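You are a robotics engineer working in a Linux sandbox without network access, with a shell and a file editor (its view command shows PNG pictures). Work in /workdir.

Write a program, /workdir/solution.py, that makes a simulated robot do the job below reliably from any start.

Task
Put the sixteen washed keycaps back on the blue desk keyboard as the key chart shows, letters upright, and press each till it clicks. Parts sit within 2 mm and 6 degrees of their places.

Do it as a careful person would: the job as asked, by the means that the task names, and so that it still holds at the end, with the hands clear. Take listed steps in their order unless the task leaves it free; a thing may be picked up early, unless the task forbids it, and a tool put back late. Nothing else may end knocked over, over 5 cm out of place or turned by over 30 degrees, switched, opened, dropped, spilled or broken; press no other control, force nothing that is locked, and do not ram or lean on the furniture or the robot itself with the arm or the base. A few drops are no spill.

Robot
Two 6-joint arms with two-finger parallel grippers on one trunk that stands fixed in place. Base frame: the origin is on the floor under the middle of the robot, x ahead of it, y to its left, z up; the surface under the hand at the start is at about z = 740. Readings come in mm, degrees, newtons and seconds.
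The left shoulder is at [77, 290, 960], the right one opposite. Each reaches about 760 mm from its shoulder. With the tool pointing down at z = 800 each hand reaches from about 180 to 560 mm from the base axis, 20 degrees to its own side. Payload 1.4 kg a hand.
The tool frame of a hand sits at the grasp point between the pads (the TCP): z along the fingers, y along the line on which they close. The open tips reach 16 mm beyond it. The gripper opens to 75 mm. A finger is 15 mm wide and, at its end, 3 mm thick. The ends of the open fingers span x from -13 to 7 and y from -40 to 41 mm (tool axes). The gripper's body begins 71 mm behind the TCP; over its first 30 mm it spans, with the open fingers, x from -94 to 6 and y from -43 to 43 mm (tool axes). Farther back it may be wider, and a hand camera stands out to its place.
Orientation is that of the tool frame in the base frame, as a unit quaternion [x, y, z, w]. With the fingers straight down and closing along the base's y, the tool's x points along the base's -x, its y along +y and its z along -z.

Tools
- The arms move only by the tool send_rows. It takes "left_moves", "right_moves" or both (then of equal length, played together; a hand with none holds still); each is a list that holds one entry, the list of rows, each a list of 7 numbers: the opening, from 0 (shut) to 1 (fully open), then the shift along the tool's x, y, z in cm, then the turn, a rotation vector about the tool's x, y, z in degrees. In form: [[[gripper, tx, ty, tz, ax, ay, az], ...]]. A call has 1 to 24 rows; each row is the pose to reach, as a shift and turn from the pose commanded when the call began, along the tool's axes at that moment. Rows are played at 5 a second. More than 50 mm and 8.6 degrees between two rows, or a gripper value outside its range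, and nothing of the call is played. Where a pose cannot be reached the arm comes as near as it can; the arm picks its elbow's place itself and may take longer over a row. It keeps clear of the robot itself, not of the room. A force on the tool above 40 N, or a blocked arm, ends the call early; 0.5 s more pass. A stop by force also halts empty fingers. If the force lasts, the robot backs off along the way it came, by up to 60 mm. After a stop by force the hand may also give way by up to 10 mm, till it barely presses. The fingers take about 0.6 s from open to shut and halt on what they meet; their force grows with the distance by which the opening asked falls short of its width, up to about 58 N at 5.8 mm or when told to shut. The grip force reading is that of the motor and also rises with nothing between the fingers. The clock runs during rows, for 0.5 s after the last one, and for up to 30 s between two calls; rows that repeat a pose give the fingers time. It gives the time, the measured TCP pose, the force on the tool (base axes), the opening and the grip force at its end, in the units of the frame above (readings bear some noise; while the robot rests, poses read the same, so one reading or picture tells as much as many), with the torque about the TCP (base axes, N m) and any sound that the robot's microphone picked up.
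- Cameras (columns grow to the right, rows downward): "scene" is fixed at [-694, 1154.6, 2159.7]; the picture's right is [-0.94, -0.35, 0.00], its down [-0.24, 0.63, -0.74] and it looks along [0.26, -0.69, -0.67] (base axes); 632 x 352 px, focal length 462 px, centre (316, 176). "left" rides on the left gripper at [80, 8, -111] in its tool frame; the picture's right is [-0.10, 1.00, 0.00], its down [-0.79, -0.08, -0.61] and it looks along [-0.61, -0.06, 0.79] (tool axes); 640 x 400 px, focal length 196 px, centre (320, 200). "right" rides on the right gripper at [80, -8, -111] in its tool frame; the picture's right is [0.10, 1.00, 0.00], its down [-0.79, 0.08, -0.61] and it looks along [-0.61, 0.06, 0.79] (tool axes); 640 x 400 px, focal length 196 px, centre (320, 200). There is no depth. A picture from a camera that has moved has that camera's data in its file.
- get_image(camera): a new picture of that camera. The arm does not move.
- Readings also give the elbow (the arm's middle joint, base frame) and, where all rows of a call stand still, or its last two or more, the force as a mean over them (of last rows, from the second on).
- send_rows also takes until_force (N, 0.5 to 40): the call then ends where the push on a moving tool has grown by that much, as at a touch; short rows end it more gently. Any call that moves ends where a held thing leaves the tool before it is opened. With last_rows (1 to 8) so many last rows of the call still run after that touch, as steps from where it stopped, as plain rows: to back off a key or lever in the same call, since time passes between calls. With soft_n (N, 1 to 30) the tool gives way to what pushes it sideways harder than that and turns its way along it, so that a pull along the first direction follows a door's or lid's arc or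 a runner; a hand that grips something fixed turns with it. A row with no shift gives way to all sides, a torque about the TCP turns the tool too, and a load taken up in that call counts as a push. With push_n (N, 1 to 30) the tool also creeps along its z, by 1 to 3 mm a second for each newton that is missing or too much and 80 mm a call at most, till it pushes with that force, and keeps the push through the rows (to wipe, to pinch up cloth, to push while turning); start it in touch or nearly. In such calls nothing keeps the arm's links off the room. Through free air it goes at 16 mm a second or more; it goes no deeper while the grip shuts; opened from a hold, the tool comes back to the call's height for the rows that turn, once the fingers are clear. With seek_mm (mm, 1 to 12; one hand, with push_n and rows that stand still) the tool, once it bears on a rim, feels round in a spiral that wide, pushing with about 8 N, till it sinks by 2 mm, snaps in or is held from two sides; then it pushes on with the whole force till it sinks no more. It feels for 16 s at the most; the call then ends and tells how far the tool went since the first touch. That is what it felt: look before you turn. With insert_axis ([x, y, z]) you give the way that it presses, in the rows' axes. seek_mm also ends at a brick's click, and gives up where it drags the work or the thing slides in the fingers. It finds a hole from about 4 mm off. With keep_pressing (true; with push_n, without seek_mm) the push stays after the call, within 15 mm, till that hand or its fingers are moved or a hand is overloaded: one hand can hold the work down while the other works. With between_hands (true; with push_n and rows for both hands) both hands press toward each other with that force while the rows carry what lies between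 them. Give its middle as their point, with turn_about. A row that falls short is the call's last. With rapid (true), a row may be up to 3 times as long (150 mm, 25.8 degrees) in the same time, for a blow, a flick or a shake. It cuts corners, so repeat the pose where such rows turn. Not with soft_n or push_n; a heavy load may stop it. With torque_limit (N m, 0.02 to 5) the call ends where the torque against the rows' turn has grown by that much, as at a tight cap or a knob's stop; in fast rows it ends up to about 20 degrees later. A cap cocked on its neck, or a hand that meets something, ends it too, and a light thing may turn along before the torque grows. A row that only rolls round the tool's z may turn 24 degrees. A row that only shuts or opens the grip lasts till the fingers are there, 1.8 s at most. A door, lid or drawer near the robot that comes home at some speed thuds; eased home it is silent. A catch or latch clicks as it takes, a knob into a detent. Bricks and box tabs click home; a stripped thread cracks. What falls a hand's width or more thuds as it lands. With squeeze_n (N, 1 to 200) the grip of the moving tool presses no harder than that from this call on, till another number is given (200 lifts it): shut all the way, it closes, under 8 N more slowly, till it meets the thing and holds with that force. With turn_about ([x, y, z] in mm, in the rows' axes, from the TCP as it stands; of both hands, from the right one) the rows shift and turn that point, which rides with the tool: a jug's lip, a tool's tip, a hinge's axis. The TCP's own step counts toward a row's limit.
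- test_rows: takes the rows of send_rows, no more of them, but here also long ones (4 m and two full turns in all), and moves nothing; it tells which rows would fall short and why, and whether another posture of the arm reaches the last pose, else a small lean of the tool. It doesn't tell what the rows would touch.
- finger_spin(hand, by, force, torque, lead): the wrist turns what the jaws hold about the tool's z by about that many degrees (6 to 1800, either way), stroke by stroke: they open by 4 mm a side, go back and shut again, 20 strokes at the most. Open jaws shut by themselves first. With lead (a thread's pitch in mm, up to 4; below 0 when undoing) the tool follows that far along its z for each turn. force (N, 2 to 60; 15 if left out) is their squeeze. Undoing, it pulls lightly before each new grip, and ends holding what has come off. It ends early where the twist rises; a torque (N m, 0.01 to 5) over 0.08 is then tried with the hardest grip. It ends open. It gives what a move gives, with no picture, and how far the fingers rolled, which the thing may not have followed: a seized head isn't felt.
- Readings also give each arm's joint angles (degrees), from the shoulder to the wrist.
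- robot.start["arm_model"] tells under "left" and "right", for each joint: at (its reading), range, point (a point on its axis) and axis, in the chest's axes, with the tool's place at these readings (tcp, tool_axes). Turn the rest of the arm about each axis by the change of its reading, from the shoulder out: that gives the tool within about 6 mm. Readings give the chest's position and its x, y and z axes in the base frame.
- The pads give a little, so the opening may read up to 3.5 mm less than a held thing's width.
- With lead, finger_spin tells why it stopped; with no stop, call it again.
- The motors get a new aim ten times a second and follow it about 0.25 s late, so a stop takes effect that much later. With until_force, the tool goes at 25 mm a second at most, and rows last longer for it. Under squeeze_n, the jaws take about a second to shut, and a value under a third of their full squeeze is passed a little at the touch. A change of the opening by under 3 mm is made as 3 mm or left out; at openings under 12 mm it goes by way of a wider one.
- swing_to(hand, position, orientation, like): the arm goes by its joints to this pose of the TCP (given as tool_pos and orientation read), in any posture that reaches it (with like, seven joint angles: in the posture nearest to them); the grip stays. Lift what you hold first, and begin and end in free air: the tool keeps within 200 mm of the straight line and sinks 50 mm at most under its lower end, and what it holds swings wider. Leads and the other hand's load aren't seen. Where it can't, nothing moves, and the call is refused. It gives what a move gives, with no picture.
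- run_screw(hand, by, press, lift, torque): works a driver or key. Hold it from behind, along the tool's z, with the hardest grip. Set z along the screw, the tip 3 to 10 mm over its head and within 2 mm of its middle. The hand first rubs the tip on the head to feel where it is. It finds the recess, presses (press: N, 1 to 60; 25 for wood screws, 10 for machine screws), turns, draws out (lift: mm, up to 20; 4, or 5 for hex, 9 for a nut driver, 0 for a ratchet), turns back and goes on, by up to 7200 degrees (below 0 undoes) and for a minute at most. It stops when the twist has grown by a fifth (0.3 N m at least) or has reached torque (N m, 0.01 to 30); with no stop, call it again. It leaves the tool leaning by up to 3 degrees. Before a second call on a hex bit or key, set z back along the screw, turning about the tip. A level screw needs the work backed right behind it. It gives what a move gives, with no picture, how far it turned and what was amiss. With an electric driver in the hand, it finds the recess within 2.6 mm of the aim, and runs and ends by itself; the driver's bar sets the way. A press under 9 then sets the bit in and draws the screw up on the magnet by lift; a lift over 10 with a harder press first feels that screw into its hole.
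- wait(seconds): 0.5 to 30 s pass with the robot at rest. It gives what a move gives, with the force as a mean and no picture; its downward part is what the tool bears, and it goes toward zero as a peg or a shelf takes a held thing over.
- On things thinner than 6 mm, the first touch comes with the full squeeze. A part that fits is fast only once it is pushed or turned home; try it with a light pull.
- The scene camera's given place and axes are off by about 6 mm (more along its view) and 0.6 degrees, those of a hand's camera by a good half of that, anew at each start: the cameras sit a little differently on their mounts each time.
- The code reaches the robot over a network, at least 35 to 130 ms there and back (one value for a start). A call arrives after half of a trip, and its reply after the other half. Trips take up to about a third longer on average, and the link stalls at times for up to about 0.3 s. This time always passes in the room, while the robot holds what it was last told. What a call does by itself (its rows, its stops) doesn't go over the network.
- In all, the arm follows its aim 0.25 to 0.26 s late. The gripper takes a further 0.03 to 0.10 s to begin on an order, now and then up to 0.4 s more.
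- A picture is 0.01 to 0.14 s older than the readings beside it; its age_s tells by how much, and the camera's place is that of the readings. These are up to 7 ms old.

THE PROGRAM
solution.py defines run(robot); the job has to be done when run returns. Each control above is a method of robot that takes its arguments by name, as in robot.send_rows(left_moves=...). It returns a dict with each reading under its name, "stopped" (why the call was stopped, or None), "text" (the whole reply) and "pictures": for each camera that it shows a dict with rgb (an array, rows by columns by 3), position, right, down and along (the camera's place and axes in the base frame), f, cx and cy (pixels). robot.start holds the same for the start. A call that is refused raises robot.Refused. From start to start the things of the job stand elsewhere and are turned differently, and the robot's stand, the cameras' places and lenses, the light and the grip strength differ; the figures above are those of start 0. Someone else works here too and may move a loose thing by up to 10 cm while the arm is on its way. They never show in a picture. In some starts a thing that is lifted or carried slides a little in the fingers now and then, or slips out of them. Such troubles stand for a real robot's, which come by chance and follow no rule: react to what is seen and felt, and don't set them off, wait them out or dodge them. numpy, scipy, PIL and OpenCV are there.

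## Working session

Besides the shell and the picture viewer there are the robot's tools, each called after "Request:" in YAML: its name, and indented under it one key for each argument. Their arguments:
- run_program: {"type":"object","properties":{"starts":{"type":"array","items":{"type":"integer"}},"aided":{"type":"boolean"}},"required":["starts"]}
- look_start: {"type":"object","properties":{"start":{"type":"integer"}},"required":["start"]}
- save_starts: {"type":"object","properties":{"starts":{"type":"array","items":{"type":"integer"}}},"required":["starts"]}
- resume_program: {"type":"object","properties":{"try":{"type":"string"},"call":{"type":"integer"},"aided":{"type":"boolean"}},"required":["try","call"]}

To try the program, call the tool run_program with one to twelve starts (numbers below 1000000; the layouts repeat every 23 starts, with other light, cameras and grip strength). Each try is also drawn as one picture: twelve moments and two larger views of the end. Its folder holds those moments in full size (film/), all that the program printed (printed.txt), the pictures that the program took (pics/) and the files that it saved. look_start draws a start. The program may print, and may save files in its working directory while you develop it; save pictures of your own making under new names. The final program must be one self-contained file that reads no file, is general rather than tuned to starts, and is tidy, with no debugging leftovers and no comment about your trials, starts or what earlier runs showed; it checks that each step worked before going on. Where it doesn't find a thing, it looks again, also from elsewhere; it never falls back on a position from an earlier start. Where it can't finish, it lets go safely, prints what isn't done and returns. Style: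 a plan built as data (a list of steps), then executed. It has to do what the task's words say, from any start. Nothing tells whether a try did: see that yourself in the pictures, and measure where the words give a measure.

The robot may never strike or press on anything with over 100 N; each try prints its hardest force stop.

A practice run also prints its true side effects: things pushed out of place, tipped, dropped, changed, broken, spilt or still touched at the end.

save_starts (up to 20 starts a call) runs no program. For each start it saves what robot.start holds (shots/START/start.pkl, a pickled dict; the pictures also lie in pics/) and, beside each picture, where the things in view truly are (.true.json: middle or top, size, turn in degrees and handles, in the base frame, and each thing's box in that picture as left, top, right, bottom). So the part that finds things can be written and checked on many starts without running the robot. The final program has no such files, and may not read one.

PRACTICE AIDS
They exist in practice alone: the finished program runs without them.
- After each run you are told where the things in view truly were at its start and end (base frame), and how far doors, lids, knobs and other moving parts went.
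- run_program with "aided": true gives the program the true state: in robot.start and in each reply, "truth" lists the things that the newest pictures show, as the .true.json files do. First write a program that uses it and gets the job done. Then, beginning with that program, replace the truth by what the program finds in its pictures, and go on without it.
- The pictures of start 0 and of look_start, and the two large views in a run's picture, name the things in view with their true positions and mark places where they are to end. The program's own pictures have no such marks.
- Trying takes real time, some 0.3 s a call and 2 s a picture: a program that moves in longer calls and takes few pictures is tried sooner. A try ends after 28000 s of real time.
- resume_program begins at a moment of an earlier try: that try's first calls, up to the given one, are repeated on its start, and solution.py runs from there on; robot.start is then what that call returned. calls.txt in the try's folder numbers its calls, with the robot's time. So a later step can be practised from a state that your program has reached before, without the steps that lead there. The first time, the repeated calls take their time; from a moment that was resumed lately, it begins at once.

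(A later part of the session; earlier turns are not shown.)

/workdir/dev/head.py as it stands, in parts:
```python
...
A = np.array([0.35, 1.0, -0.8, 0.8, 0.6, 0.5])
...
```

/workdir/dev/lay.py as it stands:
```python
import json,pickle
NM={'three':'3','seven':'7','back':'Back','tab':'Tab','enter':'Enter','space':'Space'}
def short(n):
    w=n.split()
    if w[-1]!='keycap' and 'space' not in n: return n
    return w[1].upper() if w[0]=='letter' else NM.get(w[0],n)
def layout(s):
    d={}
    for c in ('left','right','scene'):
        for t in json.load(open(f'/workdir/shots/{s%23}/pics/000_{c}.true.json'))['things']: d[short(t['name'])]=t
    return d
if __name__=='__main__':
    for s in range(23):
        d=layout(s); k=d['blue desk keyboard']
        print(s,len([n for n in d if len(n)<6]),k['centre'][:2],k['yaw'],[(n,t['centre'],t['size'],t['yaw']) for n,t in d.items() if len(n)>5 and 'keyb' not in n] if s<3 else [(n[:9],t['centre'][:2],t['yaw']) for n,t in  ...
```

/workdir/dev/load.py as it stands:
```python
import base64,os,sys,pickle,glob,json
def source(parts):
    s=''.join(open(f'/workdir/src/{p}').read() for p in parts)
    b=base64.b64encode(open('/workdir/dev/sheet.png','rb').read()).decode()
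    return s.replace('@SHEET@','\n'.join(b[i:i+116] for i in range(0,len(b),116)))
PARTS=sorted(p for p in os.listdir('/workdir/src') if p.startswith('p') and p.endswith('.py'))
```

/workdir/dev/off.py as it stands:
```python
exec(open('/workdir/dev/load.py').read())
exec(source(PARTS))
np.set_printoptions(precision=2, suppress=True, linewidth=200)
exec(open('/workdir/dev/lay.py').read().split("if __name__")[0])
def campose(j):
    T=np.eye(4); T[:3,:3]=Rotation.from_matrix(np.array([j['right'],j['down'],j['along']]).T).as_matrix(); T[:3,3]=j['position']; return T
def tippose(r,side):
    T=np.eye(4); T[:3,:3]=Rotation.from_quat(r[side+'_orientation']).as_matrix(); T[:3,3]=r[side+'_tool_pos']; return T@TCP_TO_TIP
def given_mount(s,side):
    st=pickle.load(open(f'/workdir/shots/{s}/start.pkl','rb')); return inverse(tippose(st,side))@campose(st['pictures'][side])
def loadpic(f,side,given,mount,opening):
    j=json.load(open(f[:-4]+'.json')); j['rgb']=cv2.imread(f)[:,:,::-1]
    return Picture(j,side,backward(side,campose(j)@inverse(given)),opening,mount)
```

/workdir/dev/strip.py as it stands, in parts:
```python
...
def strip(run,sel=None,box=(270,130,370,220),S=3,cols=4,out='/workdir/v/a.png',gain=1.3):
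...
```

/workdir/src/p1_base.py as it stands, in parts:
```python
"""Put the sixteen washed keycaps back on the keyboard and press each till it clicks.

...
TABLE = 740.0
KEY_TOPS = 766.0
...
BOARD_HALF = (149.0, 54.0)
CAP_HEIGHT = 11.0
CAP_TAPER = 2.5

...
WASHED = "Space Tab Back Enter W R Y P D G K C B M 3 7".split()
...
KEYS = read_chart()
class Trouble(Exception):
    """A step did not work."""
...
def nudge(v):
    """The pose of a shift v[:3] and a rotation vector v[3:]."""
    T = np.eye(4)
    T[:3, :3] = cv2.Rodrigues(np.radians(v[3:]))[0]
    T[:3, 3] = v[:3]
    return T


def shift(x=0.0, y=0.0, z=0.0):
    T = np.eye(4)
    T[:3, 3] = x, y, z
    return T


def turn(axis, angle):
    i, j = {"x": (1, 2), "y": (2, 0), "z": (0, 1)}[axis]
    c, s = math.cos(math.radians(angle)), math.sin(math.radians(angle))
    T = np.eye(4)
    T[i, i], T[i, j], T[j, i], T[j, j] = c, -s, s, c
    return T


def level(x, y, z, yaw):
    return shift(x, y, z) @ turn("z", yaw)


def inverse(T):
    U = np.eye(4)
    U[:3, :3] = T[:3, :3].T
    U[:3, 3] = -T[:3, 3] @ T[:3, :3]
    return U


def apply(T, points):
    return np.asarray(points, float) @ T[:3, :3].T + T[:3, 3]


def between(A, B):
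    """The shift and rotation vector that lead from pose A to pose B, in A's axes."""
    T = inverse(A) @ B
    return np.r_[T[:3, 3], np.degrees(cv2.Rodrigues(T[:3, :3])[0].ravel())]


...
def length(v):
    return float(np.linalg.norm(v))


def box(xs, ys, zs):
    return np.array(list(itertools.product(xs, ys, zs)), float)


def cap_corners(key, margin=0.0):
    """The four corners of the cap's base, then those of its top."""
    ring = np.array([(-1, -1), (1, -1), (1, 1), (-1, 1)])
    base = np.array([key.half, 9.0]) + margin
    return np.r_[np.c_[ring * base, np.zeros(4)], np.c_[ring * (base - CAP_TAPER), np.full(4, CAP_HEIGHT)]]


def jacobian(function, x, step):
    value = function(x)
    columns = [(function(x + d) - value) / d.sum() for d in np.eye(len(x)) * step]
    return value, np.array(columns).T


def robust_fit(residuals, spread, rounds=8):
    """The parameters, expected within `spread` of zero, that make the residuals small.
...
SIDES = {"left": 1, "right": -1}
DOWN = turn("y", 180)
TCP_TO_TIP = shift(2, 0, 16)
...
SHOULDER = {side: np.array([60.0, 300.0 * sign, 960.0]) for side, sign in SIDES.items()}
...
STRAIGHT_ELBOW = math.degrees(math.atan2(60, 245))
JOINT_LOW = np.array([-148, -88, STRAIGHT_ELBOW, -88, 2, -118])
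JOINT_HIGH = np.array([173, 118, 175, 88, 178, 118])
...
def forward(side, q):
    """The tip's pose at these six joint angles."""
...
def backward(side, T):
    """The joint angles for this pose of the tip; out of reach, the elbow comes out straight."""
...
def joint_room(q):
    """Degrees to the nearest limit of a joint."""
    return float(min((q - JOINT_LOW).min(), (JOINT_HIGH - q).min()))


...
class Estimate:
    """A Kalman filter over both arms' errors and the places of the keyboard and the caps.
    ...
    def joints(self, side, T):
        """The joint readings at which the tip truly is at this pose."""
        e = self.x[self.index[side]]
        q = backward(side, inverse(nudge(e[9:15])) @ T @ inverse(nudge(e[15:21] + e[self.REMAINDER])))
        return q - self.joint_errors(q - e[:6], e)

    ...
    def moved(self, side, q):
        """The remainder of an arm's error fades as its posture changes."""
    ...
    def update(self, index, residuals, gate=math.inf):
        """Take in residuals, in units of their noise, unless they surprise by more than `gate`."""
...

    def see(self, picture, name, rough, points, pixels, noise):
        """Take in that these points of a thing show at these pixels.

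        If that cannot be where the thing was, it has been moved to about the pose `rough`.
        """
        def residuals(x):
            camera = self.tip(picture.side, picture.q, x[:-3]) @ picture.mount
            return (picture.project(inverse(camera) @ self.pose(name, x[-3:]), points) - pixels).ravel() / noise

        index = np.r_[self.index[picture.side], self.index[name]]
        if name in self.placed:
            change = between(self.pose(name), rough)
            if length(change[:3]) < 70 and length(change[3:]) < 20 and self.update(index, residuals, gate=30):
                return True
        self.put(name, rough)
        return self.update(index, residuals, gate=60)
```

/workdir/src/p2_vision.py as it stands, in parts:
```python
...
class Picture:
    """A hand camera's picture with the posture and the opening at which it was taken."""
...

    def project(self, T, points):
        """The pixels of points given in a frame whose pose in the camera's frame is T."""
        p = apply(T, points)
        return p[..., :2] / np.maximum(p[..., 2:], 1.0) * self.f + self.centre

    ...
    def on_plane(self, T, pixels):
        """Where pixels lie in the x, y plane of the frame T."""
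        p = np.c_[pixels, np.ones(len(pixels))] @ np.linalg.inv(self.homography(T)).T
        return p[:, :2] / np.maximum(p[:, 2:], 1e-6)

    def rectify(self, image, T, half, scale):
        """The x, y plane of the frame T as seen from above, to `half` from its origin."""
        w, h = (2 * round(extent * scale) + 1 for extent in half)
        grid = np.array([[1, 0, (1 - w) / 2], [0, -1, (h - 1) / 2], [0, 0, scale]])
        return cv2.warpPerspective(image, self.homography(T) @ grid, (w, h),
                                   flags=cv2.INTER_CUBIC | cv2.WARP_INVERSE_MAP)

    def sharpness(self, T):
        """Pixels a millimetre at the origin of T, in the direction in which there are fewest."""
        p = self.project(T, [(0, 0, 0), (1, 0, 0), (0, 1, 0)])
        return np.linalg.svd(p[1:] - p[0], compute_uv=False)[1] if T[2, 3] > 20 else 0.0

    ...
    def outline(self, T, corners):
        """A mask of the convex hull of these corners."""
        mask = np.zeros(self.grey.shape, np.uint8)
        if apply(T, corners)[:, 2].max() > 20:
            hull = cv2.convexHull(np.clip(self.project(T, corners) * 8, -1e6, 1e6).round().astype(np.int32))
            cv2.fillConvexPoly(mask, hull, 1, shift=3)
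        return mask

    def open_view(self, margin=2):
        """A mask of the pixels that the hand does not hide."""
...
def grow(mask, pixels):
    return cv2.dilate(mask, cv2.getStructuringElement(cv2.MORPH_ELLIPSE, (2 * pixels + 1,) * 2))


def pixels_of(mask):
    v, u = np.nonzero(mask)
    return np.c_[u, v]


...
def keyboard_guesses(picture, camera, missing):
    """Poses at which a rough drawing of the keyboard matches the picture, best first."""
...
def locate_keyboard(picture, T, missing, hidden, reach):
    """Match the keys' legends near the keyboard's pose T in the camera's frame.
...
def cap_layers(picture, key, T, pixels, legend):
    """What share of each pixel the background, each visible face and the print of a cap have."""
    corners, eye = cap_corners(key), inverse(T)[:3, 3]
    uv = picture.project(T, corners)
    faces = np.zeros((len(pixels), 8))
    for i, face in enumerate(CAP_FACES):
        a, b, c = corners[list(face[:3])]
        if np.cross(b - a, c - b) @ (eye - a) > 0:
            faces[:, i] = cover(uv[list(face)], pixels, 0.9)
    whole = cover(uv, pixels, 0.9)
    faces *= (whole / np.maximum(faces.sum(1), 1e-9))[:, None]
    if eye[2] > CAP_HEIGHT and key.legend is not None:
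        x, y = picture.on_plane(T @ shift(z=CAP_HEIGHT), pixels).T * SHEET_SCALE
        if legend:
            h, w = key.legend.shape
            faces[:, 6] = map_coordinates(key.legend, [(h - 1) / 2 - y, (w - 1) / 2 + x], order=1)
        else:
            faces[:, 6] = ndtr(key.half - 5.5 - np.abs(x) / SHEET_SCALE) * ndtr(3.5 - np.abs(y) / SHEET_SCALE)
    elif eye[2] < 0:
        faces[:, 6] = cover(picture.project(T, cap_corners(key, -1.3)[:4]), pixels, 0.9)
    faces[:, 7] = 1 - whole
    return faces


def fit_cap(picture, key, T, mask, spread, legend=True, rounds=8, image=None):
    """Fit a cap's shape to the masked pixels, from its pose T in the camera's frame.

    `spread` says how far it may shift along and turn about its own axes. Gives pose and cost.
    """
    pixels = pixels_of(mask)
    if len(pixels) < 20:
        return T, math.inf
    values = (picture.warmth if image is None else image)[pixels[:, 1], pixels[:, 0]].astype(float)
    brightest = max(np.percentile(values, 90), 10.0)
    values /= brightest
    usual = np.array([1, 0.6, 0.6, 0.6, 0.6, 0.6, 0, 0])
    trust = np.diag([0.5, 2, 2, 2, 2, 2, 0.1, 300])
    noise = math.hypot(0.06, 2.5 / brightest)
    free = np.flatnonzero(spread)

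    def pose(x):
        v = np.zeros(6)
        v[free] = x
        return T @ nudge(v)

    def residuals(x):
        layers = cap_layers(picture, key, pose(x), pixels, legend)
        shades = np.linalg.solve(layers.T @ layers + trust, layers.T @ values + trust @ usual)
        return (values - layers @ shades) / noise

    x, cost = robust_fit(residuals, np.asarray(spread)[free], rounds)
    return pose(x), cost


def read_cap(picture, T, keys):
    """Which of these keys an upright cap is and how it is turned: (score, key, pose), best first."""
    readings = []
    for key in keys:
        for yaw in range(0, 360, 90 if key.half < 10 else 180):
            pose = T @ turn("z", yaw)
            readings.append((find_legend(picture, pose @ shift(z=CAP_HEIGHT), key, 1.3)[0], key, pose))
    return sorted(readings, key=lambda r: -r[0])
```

View /workdir/v/a.png

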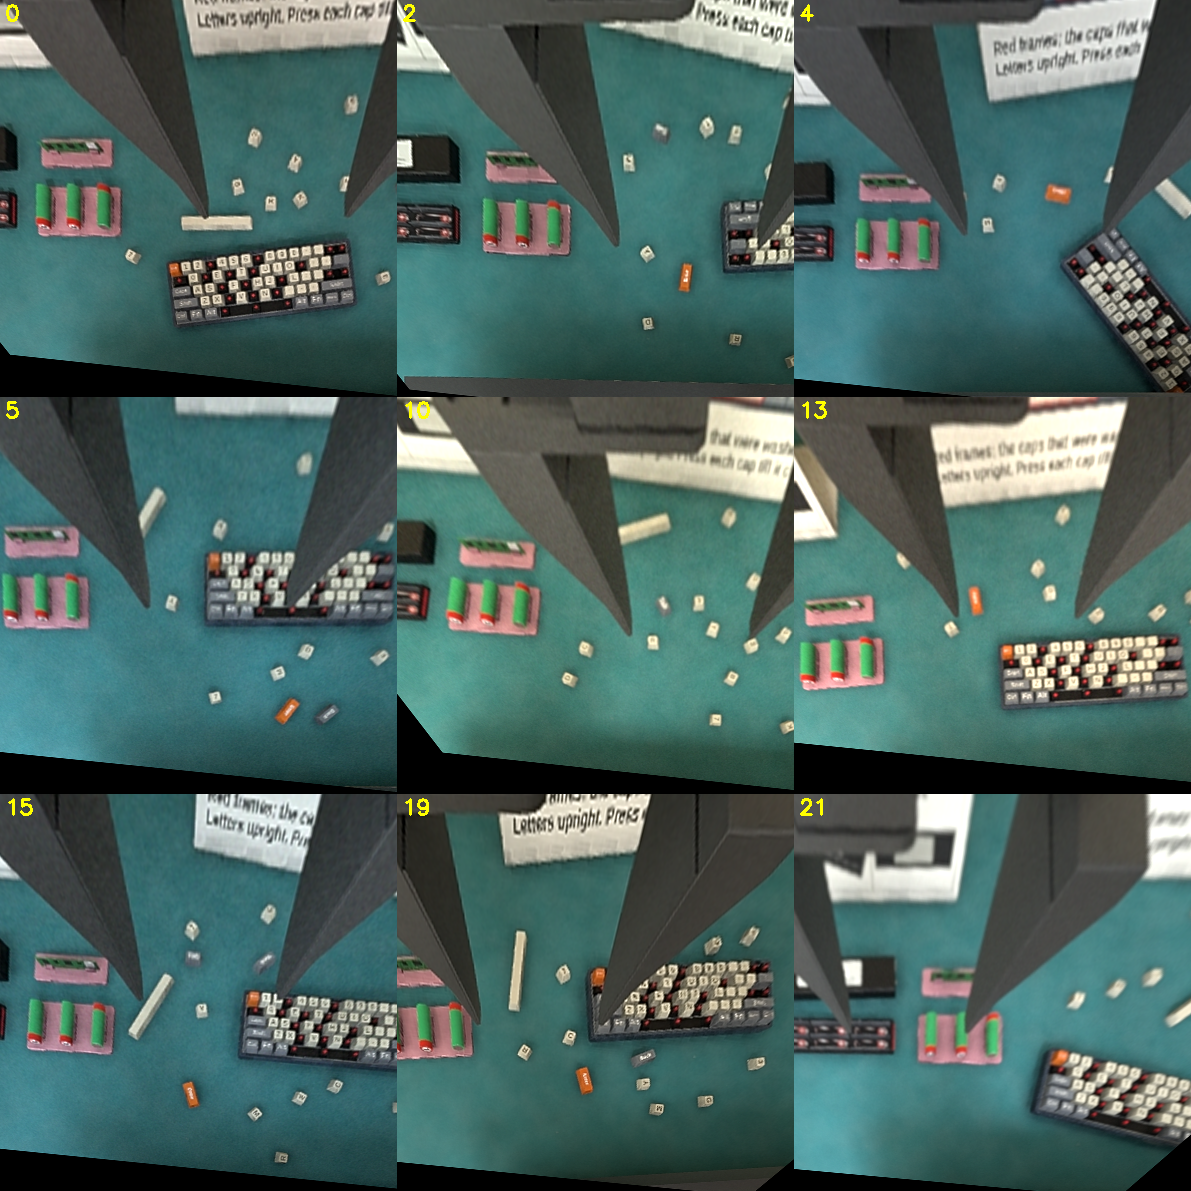

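```bash
cd /workdir/src; python3 - <<'E'
p='p1_base.py'; s=open(p).read()
s=s.replace("CAP_TAPER = 2.5","CAP_TAPER = 2.3")
s=s.replace('''    def see(self, picture, name, rough''','''    def feel(self, side, q, point, height):
        """Take in that this point of the hand is at this height."""
        self.update(self.index[side], lambda e: (apply(self.tip(side, q, e), [point])[:, 2] - height) / 0.6, gate=30)

    def see(self, picture, name, rough''')
open(p,'w').write(s)
p='p2_vision.py'; s=open(p).read()
s=s.replace("corners, eye = cap_corners(key), inverse(T)[:3, 3]","corners, eye = cap_corners(key, 0.1), inverse(T)[:3, 3]")
open(p,'w').write(s)
E
cat > p3_scene.py <<'E'

# ---------------------------------------------------------------- what the pictures have shown

WORK_AREA = ((140, 740), (-500, 500))
MAP_FRAME, MAP_HALF, MAP_SCALE = shift(440, 0, TABLE), (400, 600), 0.2
BOARD_BOX = box((-BOARD_HALF[0], BOARD_HALF[0]), (-BOARD_HALF[1], BOARD_HALF[1]), (TABLE - KEY_TOPS, -8))
KEYS_BOX = box((-141, 141), (-46, 46), (0,))

Blob = namedtuple("Blob", "place size mask")


def on_table(key, T):
    """The same pose, raised or lowered till the cap touches the table."""
    return shift(z=TABLE - apply(T, cap_corners(key))[:, 2].min()) @ T


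def middle(T):
    """The middle of a cap with this pose."""
    return apply(T, (0, 0, CAP_HEIGHT / 2))


def upright(T):
    return T[2, 2] > 0.9


class Scene:
    """The keyboard, the caps that lie on the table, bare table, and spots where something unread lies."""

    def __init__(self):
        self.estimate = Estimate()
        self.has_keyboard = False
        self.seated = set()
        self.lying = set()
        self.unread = []
        self.bare = np.zeros([2 * round(half * MAP_SCALE) + 1 for half in MAP_HALF[::-1]], bool)

    def pose(self, name):
        return self.estimate.pose(name)

    def slot(self, key):
        """The cap's pose when it is home."""
        return self.pose("keyboard") @ shift(key.x, key.y, -CAP_HEIGHT)

    def camera(self, picture):
        return self.estimate.tip(picture.side, picture.q) @ picture.mount

    def in_camera(self, picture, T):
        return inverse(self.camera(picture)) @ T

    def is_bare(self, points):
        """Whether the table under each point has been seen bare."""
        x, y = (points[:, :2] - MAP_FRAME[:2, 3]).T * MAP_SCALE
        rows, columns = self.bare.shape
        return self.bare[np.clip(np.rint(rows // 2 - y), 0, rows - 1).astype(int),
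                         np.clip(np.rint(columns // 2 + x), 0, columns - 1).astype(int)]

    def see_keyboard(self, picture, search=False, hidden=0):
        """Fix the keyboard from its legends; with `search`, wherever in the picture it may be."""
        missing = set(WASHED) - self.seated

        def guesses():
            if self.has_keyboard:
                yield self.pose("keyboard"), False
            if search:
                yield from ((T, True) for T in keyboard_guesses(picture, self.camera(picture), missing))

        for T, anew in guesses():
            match = locate_keyboard(picture, self.in_camera(picture, T), missing, hidden, 12 if anew else 8)
            if match and (not anew or len(match[0]) >= 10) and self.estimate.see(picture, "keyboard", T, *match, 0.3):
                self.has_keyboard = True
                return True
        return False

    def table_view(self, picture):
        """A mask of the pixels that neither the hand nor the keyboard hides."""
        board = picture.outline(self.in_camera(picture, self.pose("keyboard")), np.r_[BOARD_BOX, KEYS_BOX])
        return picture.open_view() & 1 - grow(board, 2)

    def map_table(self, picture):
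        """Note where the picture shows the table bare, and where it shows something on it."""
        frame = self.in_camera(picture, MAP_FRAME)
        view, warm = self.table_view(picture), grow(picture.warm(), 1)
        y, x = np.indices(self.bare.shape) / MAP_SCALE
        near = np.hypot(x - MAP_HALF[0] - inverse(frame)[0, 3], MAP_HALF[1] - y - inverse(frame)[1, 3])
        seen = (picture.rectify(view, frame, MAP_HALF, MAP_SCALE) > 0) & (near < 1.3 * inverse(frame)[2, 3])
        self.bare[seen] = picture.rectify(warm, frame, MAP_HALF, MAP_SCALE)[seen] == 0

    def blobs(self, picture):
        """Patches of a cap's size that are not of the table's colour."""
        view = self.table_view(picture)
        warm = picture.warm() & view
        count, labels, stats, _ = cv2.connectedComponentsWithStats(warm)
        plane = self.in_camera(picture, shift(z=TABLE + CAP_HEIGHT / 2))
        for i in range(1, count):
            if not 15 < stats[i, cv2.CC_STAT_AREA] < 9000:
                continue
            mask = (labels == i).astype(np.uint8)
            place, sides, _ = cv2.minAreaRect(picture.on_plane(plane, pixels_of(mask)).astype(np.float32))
            if 9 < min(sides) < 55 and max(sides) < 150 and all(a < p < b for p, (a, b) in zip(place, WORK_AREA)):
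                yield Blob(np.array(place), max(sides), grow(mask, 4) & view & (1 - grow(warm - mask, 1)))

    def fit_resting(self, picture, key, T, mask, legend=True, rounds=8):
        """Fit a cap that keeps the same face on the table: cost and pose, both poses in the camera."""
        up = self.camera(picture)[2, :3] @ T[:3, :3]
        freedom = [(3, 0, 0, 0, 0, 0), (0, 3, 0, 0, 0, 0), (0, 0, 3, 0, 0, 0), (0, 0, 0, *(20 * up))]
        return fit_cap(picture, key, T, mask, freedom, legend, rounds)

    def fit_blob(self, picture, blob, key, rest, turns):
        """Fit the cap, tilted as `rest` and turned by about one of `turns`, to the blob."""
        def start(yaw):
            T = on_table(key, turn("z", yaw) @ rest)
            return self.in_camera(picture, shift(*(blob.place - middle(T)[:2])) @ T)

        starts = [self.fit_resting(picture, key, start(yaw), blob.mask, False, 0) for yaw in turns]
        return self.fit_resting(picture, key, min(starts, key=lambda fit: fit[0])[1], blob.mask, False)

    def read_blob(self, picture, blob):
        """The upright cap that this blob is and its pose in the camera, or None."""
        fits = []
        for half in {KEYS[name].half for name in WASHED}:
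            keys = [KEYS[name] for name in WASHED if KEYS[name].half == half]
            if -4 < blob.size - 2 * half < 16:
                turns = range(0, 90, 15) if half < 10 else range(0, 180, 10 if half < 30 else 4)
                fits.append((*self.fit_blob(picture, blob, keys[0], np.eye(4), turns), keys))
        for cost, T, keys in sorted(fits, key=lambda f: f[0]):
            if cost > 0.5:
                break
            if keys[0].legend is None:
                return keys[0], T
            (best, key, T), (second, _, _) = read_cap(picture, T, keys)[:2]
            if best > 0.75 and 1 - second > 1.5 * (1 - best):
                return key, T
        return None

    def see_cap(self, picture, key, T, mask):
        """Fix a cap on the table, given its rough pose in the camera."""
        cost, T = self.fit_resting(picture, key, T, mask)
        if cost > 0.6:
            return False
        seen = self.camera(picture) @ T
        if key.name in self.lying and key.legend is None and seen[:3, 0] @ self.pose(key.name)[:3, 0] < 0:
            T, seen = T @ turn("z", 180), seen @ turn("z", 180)
        points = cap_corners(key)[:4] * 0.4 + (0, 0, CAP_HEIGHT / 2)
        if not self.estimate.see(picture, key.name, on_table(key, seen), points, picture.project(T, points), 0.5):
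            return False
        self.lying.add(key.name)
        return True

    def legible(self, picture, place):
        return picture.sharpness(self.in_camera(picture, shift(*place, TABLE + CAP_HEIGHT))) > 0.72

    def see_table(self, picture):
        """Read the caps that show well enough, and note the other blobs."""
        self.map_table(picture)
        for blob in self.blobs(picture):
            reading = self.read_blob(picture, blob) if self.legible(picture, blob.place) else None
            if reading and reading[0].name not in self.seated and self.see_cap(picture, *reading, blob.mask):
                continue
            if all(length(blob.place - spot) > 20 for spot in self.unread):
                self.unread.append(blob.place)
        self.unread = [spot for spot in self.unread
                       if all(length(spot - middle(self.pose(name))[:2]) > 20 for name in self.lying)]

    def track_cap(self, picture, key, read):
        """Fix a cap that should still be near its known place; with `read`, check its legend if it shows."""
        T = self.pose(key.name)
        for blob in self.blobs(picture):
            if length(blob.place - middle(T)[:2]) > 14 + key.half / 2:
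                continue
            if read and upright(T) and self.legible(picture, blob.place):
                reading = self.read_blob(picture, blob)
                if reading and reading[0].name not in self.seated:
                    return self.see_cap(picture, *reading, blob.mask) and reading[0].name == key.name
                if key.half < 10:
                    return False
            return self.see_cap(picture, key, self.in_camera(picture, T), blob.mask)
        return False

E
python3 - <<'E'
p='/workdir/src/p2_vision.py'; s=open(p).read()
s=s.replace('''    def project(self, T, points):''','''    def warm(self):
        """A mask of the pixels that are not of the table's colour."""
        return (cv2.GaussianBlur(self.warmth, (0, 0), 0.8) > 0.17 * self.table_level).astype(np.uint8)

    def project(self, T, points):''')
a=s.index('def fit_cap('); b=s.index('def read_cap(')
s=s[:a]+'''def fit_cap(picture, key, T, mask, freedom, legend=True, rounds=8):
    """Fit a cap's shape to the masked pixels, from its pose T in the camera's frame: cost and pose.

    Each row of `freedom` is a shift and turn in the cap's axes by which it may well differ from T.
    """
    pixels = pixels_of(mask)
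    if len(pixels) < 20:
        return math.inf, T
    values = picture.warmth[pixels[:, 1], pixels[:, 0]].astype(float)
    brightest = max(np.percentile(values, 90), 10.0)
    values /= brightest
    usual = np.array([1, 0.6, 0.6, 0.6, 0.6, 0.6, 0, 0])
    trust = np.diag([0.5, 2, 2, 2, 2, 2, 0.1, 300])
    noise = math.hypot(0.06, 2.5 / brightest)
    spread = np.linalg.norm(freedom, axis=1)
    ways = np.asarray(freedom) / spread[:, None]

    def residuals(x):
        layers = cap_layers(picture, key, T @ nudge(x @ ways), pixels, legend)
        shades = np.linalg.solve(layers.T @ layers + trust, layers.T @ values + trust @ usual)
        return (values - layers @ shades) / noise

    x, cost = robust_fit(residuals, spread, rounds)
    return cost, T @ nudge(x @ ways)


'''+s[b:]
open(p,'w').write(s)
E
cat > p4_arm.py <<'E'

# ---------------------------------------------------------------- moving an arm

FULL_OPENING = 75.0
STIFFNESS = np.array([80, 80, 80, 15, 10, 10])  # N m a radian
DITHER = np.array([0.35, 1.0, -0.8, 0.8, 0.6, 0.5])  # about each joint's play under friction


class Lost(Trouble):
    """The cap is no longer between the fingers."""


def pose_from(rotation, position):
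    T = np.eye(4)
    T[:3, :3], T[:3, 3] = rotation.as_matrix(), position
    return T


class Arm:
    """One arm with its gripper and camera."""

    def __init__(self, robot, side, estimate):
        self.robot, self.side, self.estimate = robot, side, estimate
        self.command = self.read(robot.start)
        self.asked_opening = self.opening
        self.droop = np.zeros(6)
        self.clicked = False
        self.parked = False
        data = robot.start["pictures"][side]
        axes = Rotation.from_matrix(np.array([data["right"], data["down"], data["along"]]).T)
        self.mount = inverse(self.command) @ pose_from(axes, data["position"])

    def read(self, reply):
        tcp = pose_from(Rotation.from_quat(reply[f"{self.side}_orientation"]), reply[f"{self.side}_tool_pos"])
        self.q = backward(self.side, tcp @ TCP_TO_TIP)
        self.opening = reply[f"{self.side}_opening"]
        self.estimate.moved(self.side, self.q)
        return tcp @ TCP_TO_TIP

    def tip(self):
        return self.estimate.tip(self.side, self.q)

    def look(self):
        data = self.robot.get_image(camera=self.side)["pictures"][self.side]
        return Picture(data, self.side, self.q, self.opening, self.mount)

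    def rows(self, postures):
        """The rows that lead from the commanded pose through these joint angles."""
        start = self.command @ inverse(TCP_TO_TIP)
        steps = (between(start, forward(self.side, q) @ inverse(TCP_TO_TIP)) for q in postures)
        grip = min(self.asked_opening / FULL_OPENING, 1.0)
        return {f"{self.side}_moves": [[[grip, *map(float, v[:3] / 10), *map(float, v[3:])] for v in steps]]}

    def play(self, postures, **options):
        """Pass through these joint angles, with rows between those that lie far apart."""
        path, last = [], backward(self.side, self.command)
        for q in postures:
            step = between(forward(self.side, last), forward(self.side, q))
            count = math.ceil(max(length(step[:3]) / 42, length(step[3:]) / 7.5, np.abs(q - last).max() / 12, 1))
            path += [last + (q - last) * (i + 1) / count for i in range(count)]
            last = q
        self.parked = False
        for i in range(0, len(path), 20):
            part = path[i:i + 20]
            try:
                reply = self.robot.send_rows(**self.rows(part), **options)
            except self.robot.Refused as refusal:
                raise Trouble(f"a move was refused: {refusal}") from refusal
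            measured, text = self.read(reply), reply["text"]
            self.clicked |= "snap" in text or "click" in text
            short = reply["stopped"] or "out of reach" in text
            self.command = measured if short else forward(self.side, part[-1])
            if "left the tool" in text:
                raise Lost("it slipped from the fingers")
            if short:
                raise Trouble(reply["stopped"] or "the arm could not go there")

    def set_opening(self, opening, **options):
        self.asked_opening = opening
        self.play([backward(self.side, self.command)] * 3, **options)

    def aim(self, T):
        """The joint angles to command for the tip to come to this pose."""
        return np.clip(self.estimate.joints(self.side, T) + self.droop, JOINT_LOW + 2, JOINT_HIGH - 1)

    def route(self, T, height, step=40.0):
        """Joint angles that lead up to `height`, over, and down to the pose T."""
        def raised(pose):
            return shift(z=max(0.0, height - pose[2, 3])) @ pose

        def straight(A, B):
            count = math.ceil(length(B[:3, 3] - A[:3, 3]) / step)
            return [self.aim(shift(*(A[:3, 3] - B[:3, 3]) * (1 - (i + 1) / count)) @ B) for i in range(count)]

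        start = self.estimate.tip(self.side, backward(self.side, self.command) - self.droop)
        first, last = self.aim(raised(start)), self.aim(raised(T))
        span = between(raised(start), raised(T))
        count = math.ceil(max(length(span[:3]) / step, np.abs(last - first).max() / 7, 1))
        over = []
        for i in range(1, count + 1):
            q = first + (last - first) * i / count
            pose = self.estimate.tip(self.side, q - self.droop)
            wanted = raised(start)[2, 3] + (raised(T)[2, 3] - raised(start)[2, 3]) * i / count
            levelled = self.aim(shift(z=wanted - pose[2, 3]) @ pose)
            over.append(levelled if joint_room(levelled) > 3 else q)
        return straight(start, raised(start)) + over + straight(raised(T), T)

    def travel(self, T, height, step=40.0):
        self.play(self.route(T, height, step))

    def shake(self, q, amplitude=1.6, **options):
        """Command these joint angles with a fading dither, so that friction does not hold the joints back."""
        swings = [q + DITHER * (-1) ** i * a for i, a in enumerate(np.linspace(amplitude, 0.2, 12))]
        self.play([q, *swings, q], **options)

    def settle(self, T, tolerance=0.6, tries=4, point=(0, 0, 0)):
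        """Bring a point of the hand to where it is at pose T; tell whether it got there."""
        for _ in range(tries):
            self.shake(self.aim(T))
            self.droop = np.clip(self.droop + 0.6 * (self.estimate.joints(self.side, T) - self.q), -1.2, 1.2)
            miss = apply(self.tip(), point) - apply(T, point)
            if length(miss * (1, 1, 0.6)) < tolerance:
                return True
        return False

    def push(self, T, force, **options):
        """Push straight down on what holds the tip at pose T."""
        q = self.aim(T)
        _, J = jacobian(lambda angles: forward(self.side, angles)[2:3, 3], q, 0.01)
        give = -force * J[0] * math.degrees(1) ** 2 / 1000 / STIFFNESS
        self.shake(q + give, 1.2, **options)

E
cat > p5_plan.py <<'E'

# ---------------------------------------------------------------- choosing grasps and viewpoints

GRIP_HEIGHT = 6.0  # of the fingers' lowest edge over the cap's base
FINGER_ROOM = 4.5  # beside a cap, for each open finger
HOVER = 40.0
CARRY_HEIGHT = KEY_TOPS + 14
TRAVEL_HEIGHT = 825.0
CAMERA_AT_TIP = np.array([78.0, 0.0, -127.0])
HAND_BODY = np.r_[box((4, -46, -96), (-48, 0, 48), (-87, -120)), box((-5, -87), (-40, 40), (-190, -260)),
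                  CAMERA_AT_TIP + box((-22, 22), (-30, 0, 30), (-20, 14)), box((30,), (-20, 20), (-110,))]
TRUNK = (shift(0, 0, 900), (140, 370, 60))

Grasp = namedtuple("Grasp", "side hold width pitch skew")  # hold: the tip's pose in the cap's frame
Move = namedtuple("Move", "cost grasp goal")  # goal: the cap's pose on the table, or None for its stem


def lowest_edge(pitch):
    """The point of the fingers' ends that meets a cap's sloping sides."""
    return np.array([5 * np.clip(pitch / 12, -1, 1), 0, 0])


def hand_points(opening):
    """Points on the outside of the hand, in the tip's frame."""
    fingers = [(x, sign * (opening / 2 + thickness), -up)
               for up, thickness in ((0, 2.6), (8, 3.8), (16, 5), (24, 6.3), (40, 11), (60, 19))
               for x in (5, -up / 2, -5 - up) for sign in (1, -1)]
    return np.r_[fingers, HAND_BODY]


def box_distance(points, T, half):
    """The distance from the nearest of the points to a box with its middle at T."""
    outside = np.abs(apply(inverse(T), points)) - half
    return float((np.linalg.norm(np.maximum(outside, 0), axis=1) + np.minimum(outside.max(1), 0)).min())


def shortfall(value, least, ample):
    """A cost that rises from 0 at `ample` to 1 at `least`, and is infinite below."""
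    return math.inf if value < least else max(0.0, (ample - value) / (ample - least)) ** 2


class Planner:
    """Rates poses of the hands for reach and clearance, and picks the next move of a cap."""

    def __init__(self, scene):
        self.scene = scene

    def reach_cost(self, side, T):
        q = self.scene.estimate.joints(side, T)
        across = -SIDES[side] * T[1, 3]
        return (shortfall(joint_room(q), 5, 15) + 1.5 * shortfall(q[2] - STRAIGHT_ELBOW, 14, 40)
                + shortfall(260 - across, 0, 160))

    def pose_cost(self, side, T, opening, name=None, on_keyboard=False):
        """How awkward it is to come down to this pose; the cap `name` is no obstacle."""
        cost = max(self.reach_cost(side, T), self.reach_cost(side, shift(z=HOVER) @ T))
        if cost == math.inf:
            return cost
        points = apply(T, hand_points(opening))
        body = points[-len(HAND_BODY):]
        cost += shortfall(body[:, 2].min() - TABLE, 8, 30) + shortfall(points[:, 2].min() - TABLE, 1, 2)
        cost += 2 * shortfall(box_distance(np.r_[body, body + (0, 0, HOVER)], *TRUNK), 8, 30)
        if not self.scene.has_keyboard:
            return cost
        board = self.scene.pose("keyboard") @ shift(z=-13)
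        cost += shortfall(box_distance(body, board, (*BOARD_HALF, 13)), 3, 20)
        if on_keyboard:
            return cost
        cost += 2 * shortfall(box_distance(points, board, (*BOARD_HALF, 13)), -2, 8)
        for other in self.scene.lying - {name}:
            place = self.scene.pose(other) @ shift(z=CAP_HEIGHT / 2)
            if length(place[:2, 3] - T[:2, 3]) < 220:
                cost += 2 * shortfall(box_distance(points, place, (KEYS[other].half, 9, 5.5)), -4, 6)
        low = points[(points[:, 2] < TABLE + 45) & (np.linalg.norm(points[:, :2] - T[:2, 3], axis=1) > 25)]
        return cost + 0.1 * np.count_nonzero(~self.scene.is_bare(low))

    def grasps(self, key):
        """Ways to hold an upright cap by two opposite faces, each with what it costs."""
        for side, yaw, pitch in itertools.product(SIDES, (0, 90, 180, 270), (0, -12, 12, 20, 27, 33, 38, 43, 47)):
            width = 2 * key.half if yaw % 180 else 18.0
            if width < 45:
                hold = level(0, 0, GRIP_HEIGHT, yaw) @ turn("y", 180 - pitch) @ shift(*-lowest_edge(pitch))
                yield (pitch / 25) ** 2 + 0.3 * (pitch != 0) + 0.4 * (width > 19), Grasp(side, hold, width, pitch, 0)

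    def pick_cost(self, key, T, grasp):
        return self.pose_cost(grasp.side, pick_pose(T, grasp), pick_opening(grasp), key.name)

    def free_spots(self, key):
        """Places with bare table all round, away from the keyboard and the other caps."""
        room = key.half + 22
        ring = box(np.linspace(-room, room, 7), np.linspace(-room, room, 7), (0,))
        ring = ring[np.linalg.norm(ring, axis=1) <= room + 1]
        board = self.scene.pose("keyboard") @ shift(z=-13)
        for spot in box(range(240, 580, 30), range(-360, 361, 30), (TABLE + 5,)):
            if (box_distance(spot[None], board, (*BOARD_HALF, 13)) > room + 10 and self.scene.is_bare(spot + ring).all()
                    and all(length(spot - self.scene.pose(other)[:3, 3]) > room + KEYS[other].half
                            for other in self.scene.lying - {key.name})):
                yield spot[:2]

    def next_move(self, key, avoid=()):
        """The cheapest way for an upright cap: straight to its stem, or by way of a free spot."""
        T, slot = self.scene.pose(key.name), self.scene.slot(key)
        picks, puts, moves = [], [], []
        for cost, grasp in self.grasps(key):
            put = 2 * cost + self.pose_cost(grasp.side, slot @ grasp.hold, grasp.width, on_keyboard=True)
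            pick = self.pick_cost(key, T, grasp) + 2 * sum(same_grasp(grasp, other) for other in avoid)
            moves.append(Move(pick + put, grasp, None))
            puts.append((put + 2 * sum(same_grasp(grasp, other) for other in avoid), grasp))
            picks.append((pick + cost / 2, grasp))
            if key.half < 10 and grasp.pitch > 25:
                for skewed in (grasp._replace(skew=skew) for skew in (-28, -14, 14, 28)):
                    picks.append((self.pick_cost(key, T, skewed) + cost / 2 + abs(skewed.skew) / 20, skewed))
        picks, puts = (sorted((g for g in found if g[0] < math.inf), key=lambda g: g[0])[:4] for found in (picks, puts))
        best = min(moves, key=lambda move: move.cost)
        spots = list(self.free_spots(key)) if picks and puts and picks[0][0] + puts[0][0] + 2 < best.cost else []
        way = {tuple(spot): (length(spot - T[:2, 3]) + length(spot - slot[:2, 3])) / 400 for spot in spots}
        for spot in sorted(way, key=way.get):
            for (pick, first), (put, second), yaw in itertools.product(picks, puts, range(0, 360, 30)):
                cost, goal = pick + put + 2 + way[spot], level(*spot, TABLE, yaw)
                for grasp in (second, first._replace(skew=0)):
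                    if cost < best.cost:
                        cost += self.pick_cost(key, goal, grasp)
                if cost < best.cost:
                    best = Move(cost, first, goal)
        if best.cost == math.inf:
            raise Trouble("no hand can bring it to its stem")
        return best

    def viewpoints(self, spot, height):
        """Sides and poses from which a hand's camera looks down on the spot, best first."""
        views = []
        for side, swing, back in itertools.product(SIDES, (0, -45, 45, -90, 90), range(0, 200, 30)):
            out = np.asarray(spot, float) - SHOULDER[side][:2]
            yaw = math.degrees(math.atan2(out[1], out[0])) + swing
            T = level(*(spot - back * out / length(out)), height, yaw) @ shift(28) @ DOWN
            cost = self.pose_cost(side, T, FULL_OPENING, on_keyboard=True) + back / 40 + abs(swing) / 90
            if cost < math.inf:
                views.append((cost, side, swing, T))
        best = {}
        for cost, side, swing, T in sorted(views, key=lambda view: view[0]):
            best.setdefault((side, swing), (cost, side, T))
        return list(best.values())


def pick_pose(T, grasp):
    """The tip's pose for gripping a cap that lies at T; the closing fingers undo a skew."""
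    return T @ turn("z", grasp.skew) @ grasp.hold


def pick_opening(grasp):
    skew = math.radians(abs(grasp.skew))
    return grasp.width * (math.cos(skew) + math.sin(skew)) + 2 * FINGER_ROOM


def same_grasp(a, b):
    return a.side == b.side and length(between(a.hold, b.hold)[3:]) < 45

E
cd /workdir; cat > /tmp/t6.py <<'E'
exec(open('/workdir/dev/off.py').read())
import time
for s in range(23):
    L=layout(s); sc=Scene(); k=L['blue desk keyboard']; sc.estimate.put('keyboard',level(*k['centre'][:2],766,k['yaw'])); sc.has_keyboard=True; sc.bare[:]=True
    for n in WASHED:
        if n in L: sc.estimate.put(n,level(*L[n]['centre'][:2],740,L[n]['yaw'])); sc.lying.add(n)
    pl=Planner(sc); o=[]; t=time.time()
    for n in WASHED:
        if n not in L: continue
        d=''
        for i in range(4):
            try: m=pl.next_move(KEYS[n])
            except Trouble: d+='FAIL'; break
            d+='%s%d%s '%(m.grasp.side[0],m.grasp.pitch,'s%d'%m.grasp.skew if m.grasp.skew else '')
            if m.goal is None: break
            sc.estimate.put(n,m.goal)
        sc.lying.discard(n)
        if d not in('l0 ','r0 '): o.append(f'{n}:{d.strip()}')
    print(s,'%.0fs'%(time.time()-t),' | '.join(o))
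E
python3 /tmp/t6.py
```

```text
0 2s Tab:r0 l0 | W:r0 l0 | P:r12 | D:l-12 | G:l20 | C:l20 | M:r43 l0
1 3s Tab:r0 l0 | Back:r27 r0 | Enter:l33 r0 | W:l12 | R:l33 | Y:r12 | D:l20 l12 | G:r12 | C:l27 | M:l0 r0 | 3:r27 | 7:l33
2 3s Tab:l20 r0 | W:r12 | Y:l20 | P:r20 | D:r12 | G:r27 | K:r43 r0 | C:l33 r0 | M:l20 | 3:l38 r0 | 7:l27
3 4s Back:r20 r0 | W:r0 l0 | R:l0 l0 | K:r20 | C:l-12 | B:l0 l0 | M:l33 l0 | 3:r-12 l0 | 7:l33 l12
4 1s Space:r12 r0 | Tab:FAIL | W:r33 | R:l-12 | D:l-12 | 3:l43 | 7:r38 l0
5 3s Space:l20 l0 | Tab:l43 l0 | Back:r20 | Enter:r12 | W:l27 | P:r33 | C:l47s28 l0 | B:r0 l0
6 6s Tab:r20 l0 | W:r0 l0 | R:l38 l0 | Y:l27 l0 | P:r20 r12 | G:r0 l0 | K:r0 r12 | C:l-12 | M:l20 l0 | 3:r0 l0 | 7:r27
7 2s Tab:l12 | Enter:l20 | W:r27 | Y:l0 l0 | D:l20 | C:l12 l0 | 3:r0 l0
8 3s Tab:r38 l0 | Back:r12 | Enter:l33 | Y:l47 l12 | P:r12 | D:l38 l0 | K:r20 | C:l43 l0 | 3:l27 | 7:l-12
9 5s Tab:r20 l0 | Enter:l0 r0 | W:r0 l0 | R:l27 l0 | Y:l27 | D:l0 l0 | 3:r20 | 7:r0 r12
10 4s Tab:l0 r0 | Back:r27 | Enter:r27 | W:l43 r0 | R:l0 r0 | Y:r12 | D:l0 r0 | G:r-12 | C:l0 r0 | 3:l12 r0
11 3s Back:r0 l12 | Enter:l12 | Y:r27 | P:r20 | D:r20 | G:r0 r0 | K:r12 | M:r0 l0 | 7:r38 l0
12 2s Tab:r20 | Enter:r12 | W:r12 | G:r0 r0 | M:l27 | 3:r12 | 7:l0 r0
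13 3s Tab:r0 l0 | W:r0 l0 | R:l20 | Y:l-12 | P:l38 l0 | G:l-12 | K:l38 l0 | C:r20 | M:l-12 | 3:l12
14 3s Tab:r-12 l0 | Back:r20 r12 | Enter:l12 | W:l20 | P:r0 l0 | G:r0 l0 | K:r27 | 3:r33 l0
15 5s Back:l12 r0 | Enter:l20 | R:r20 | D:l33 l0 | G:r27 l0 | B:r12 | 3:r0 l0 | 7:l20
16 3s Tab:l27 | Enter:l0 r0 | W:r38s-14 r-12 | R:FAIL | D:r20 | K:r27 r0 | B:r33 r0 | M:l0 r0 | 3:r27 | 7:FAIL
17 3s Back:l38 r0 | W:r20 l0 | Y:l0 l0 | D:l20 | G:r27 | C:l-12 l0 | B:r12 | 3:r27 | 7:l20
18 2s Tab:r0 l0 | Back:l38 r0 | Enter:r12 | W:l12 | Y:r20 | G:r12 | C:l27 | 3:r0 l0 | 7:r20
19 3s Back:l20 | Enter:l12 | W:l27 l0 | P:r-12 l0 | D:l20 l0 | K:l12 | B:l33 l0
20 3s Space:FAIL | Tab:l27 l0 | Back:r12 | Enter:r27 r0 | W:r20 | R:l-12 l0 | C:r27 l0 | M:r20 | 3:r20 | 7:r12
21 1s W:r12 | Y:r33 l0 | K:r20 | C:l20
22 4s Tab:l33 l0 | Enter:r38 r0 | W:r27 | Y:l27 l0 | P:l43s14 r0 | G:r12 | K:r20 | C:r38 l0 | M:l0 l0 | 7:l12
```

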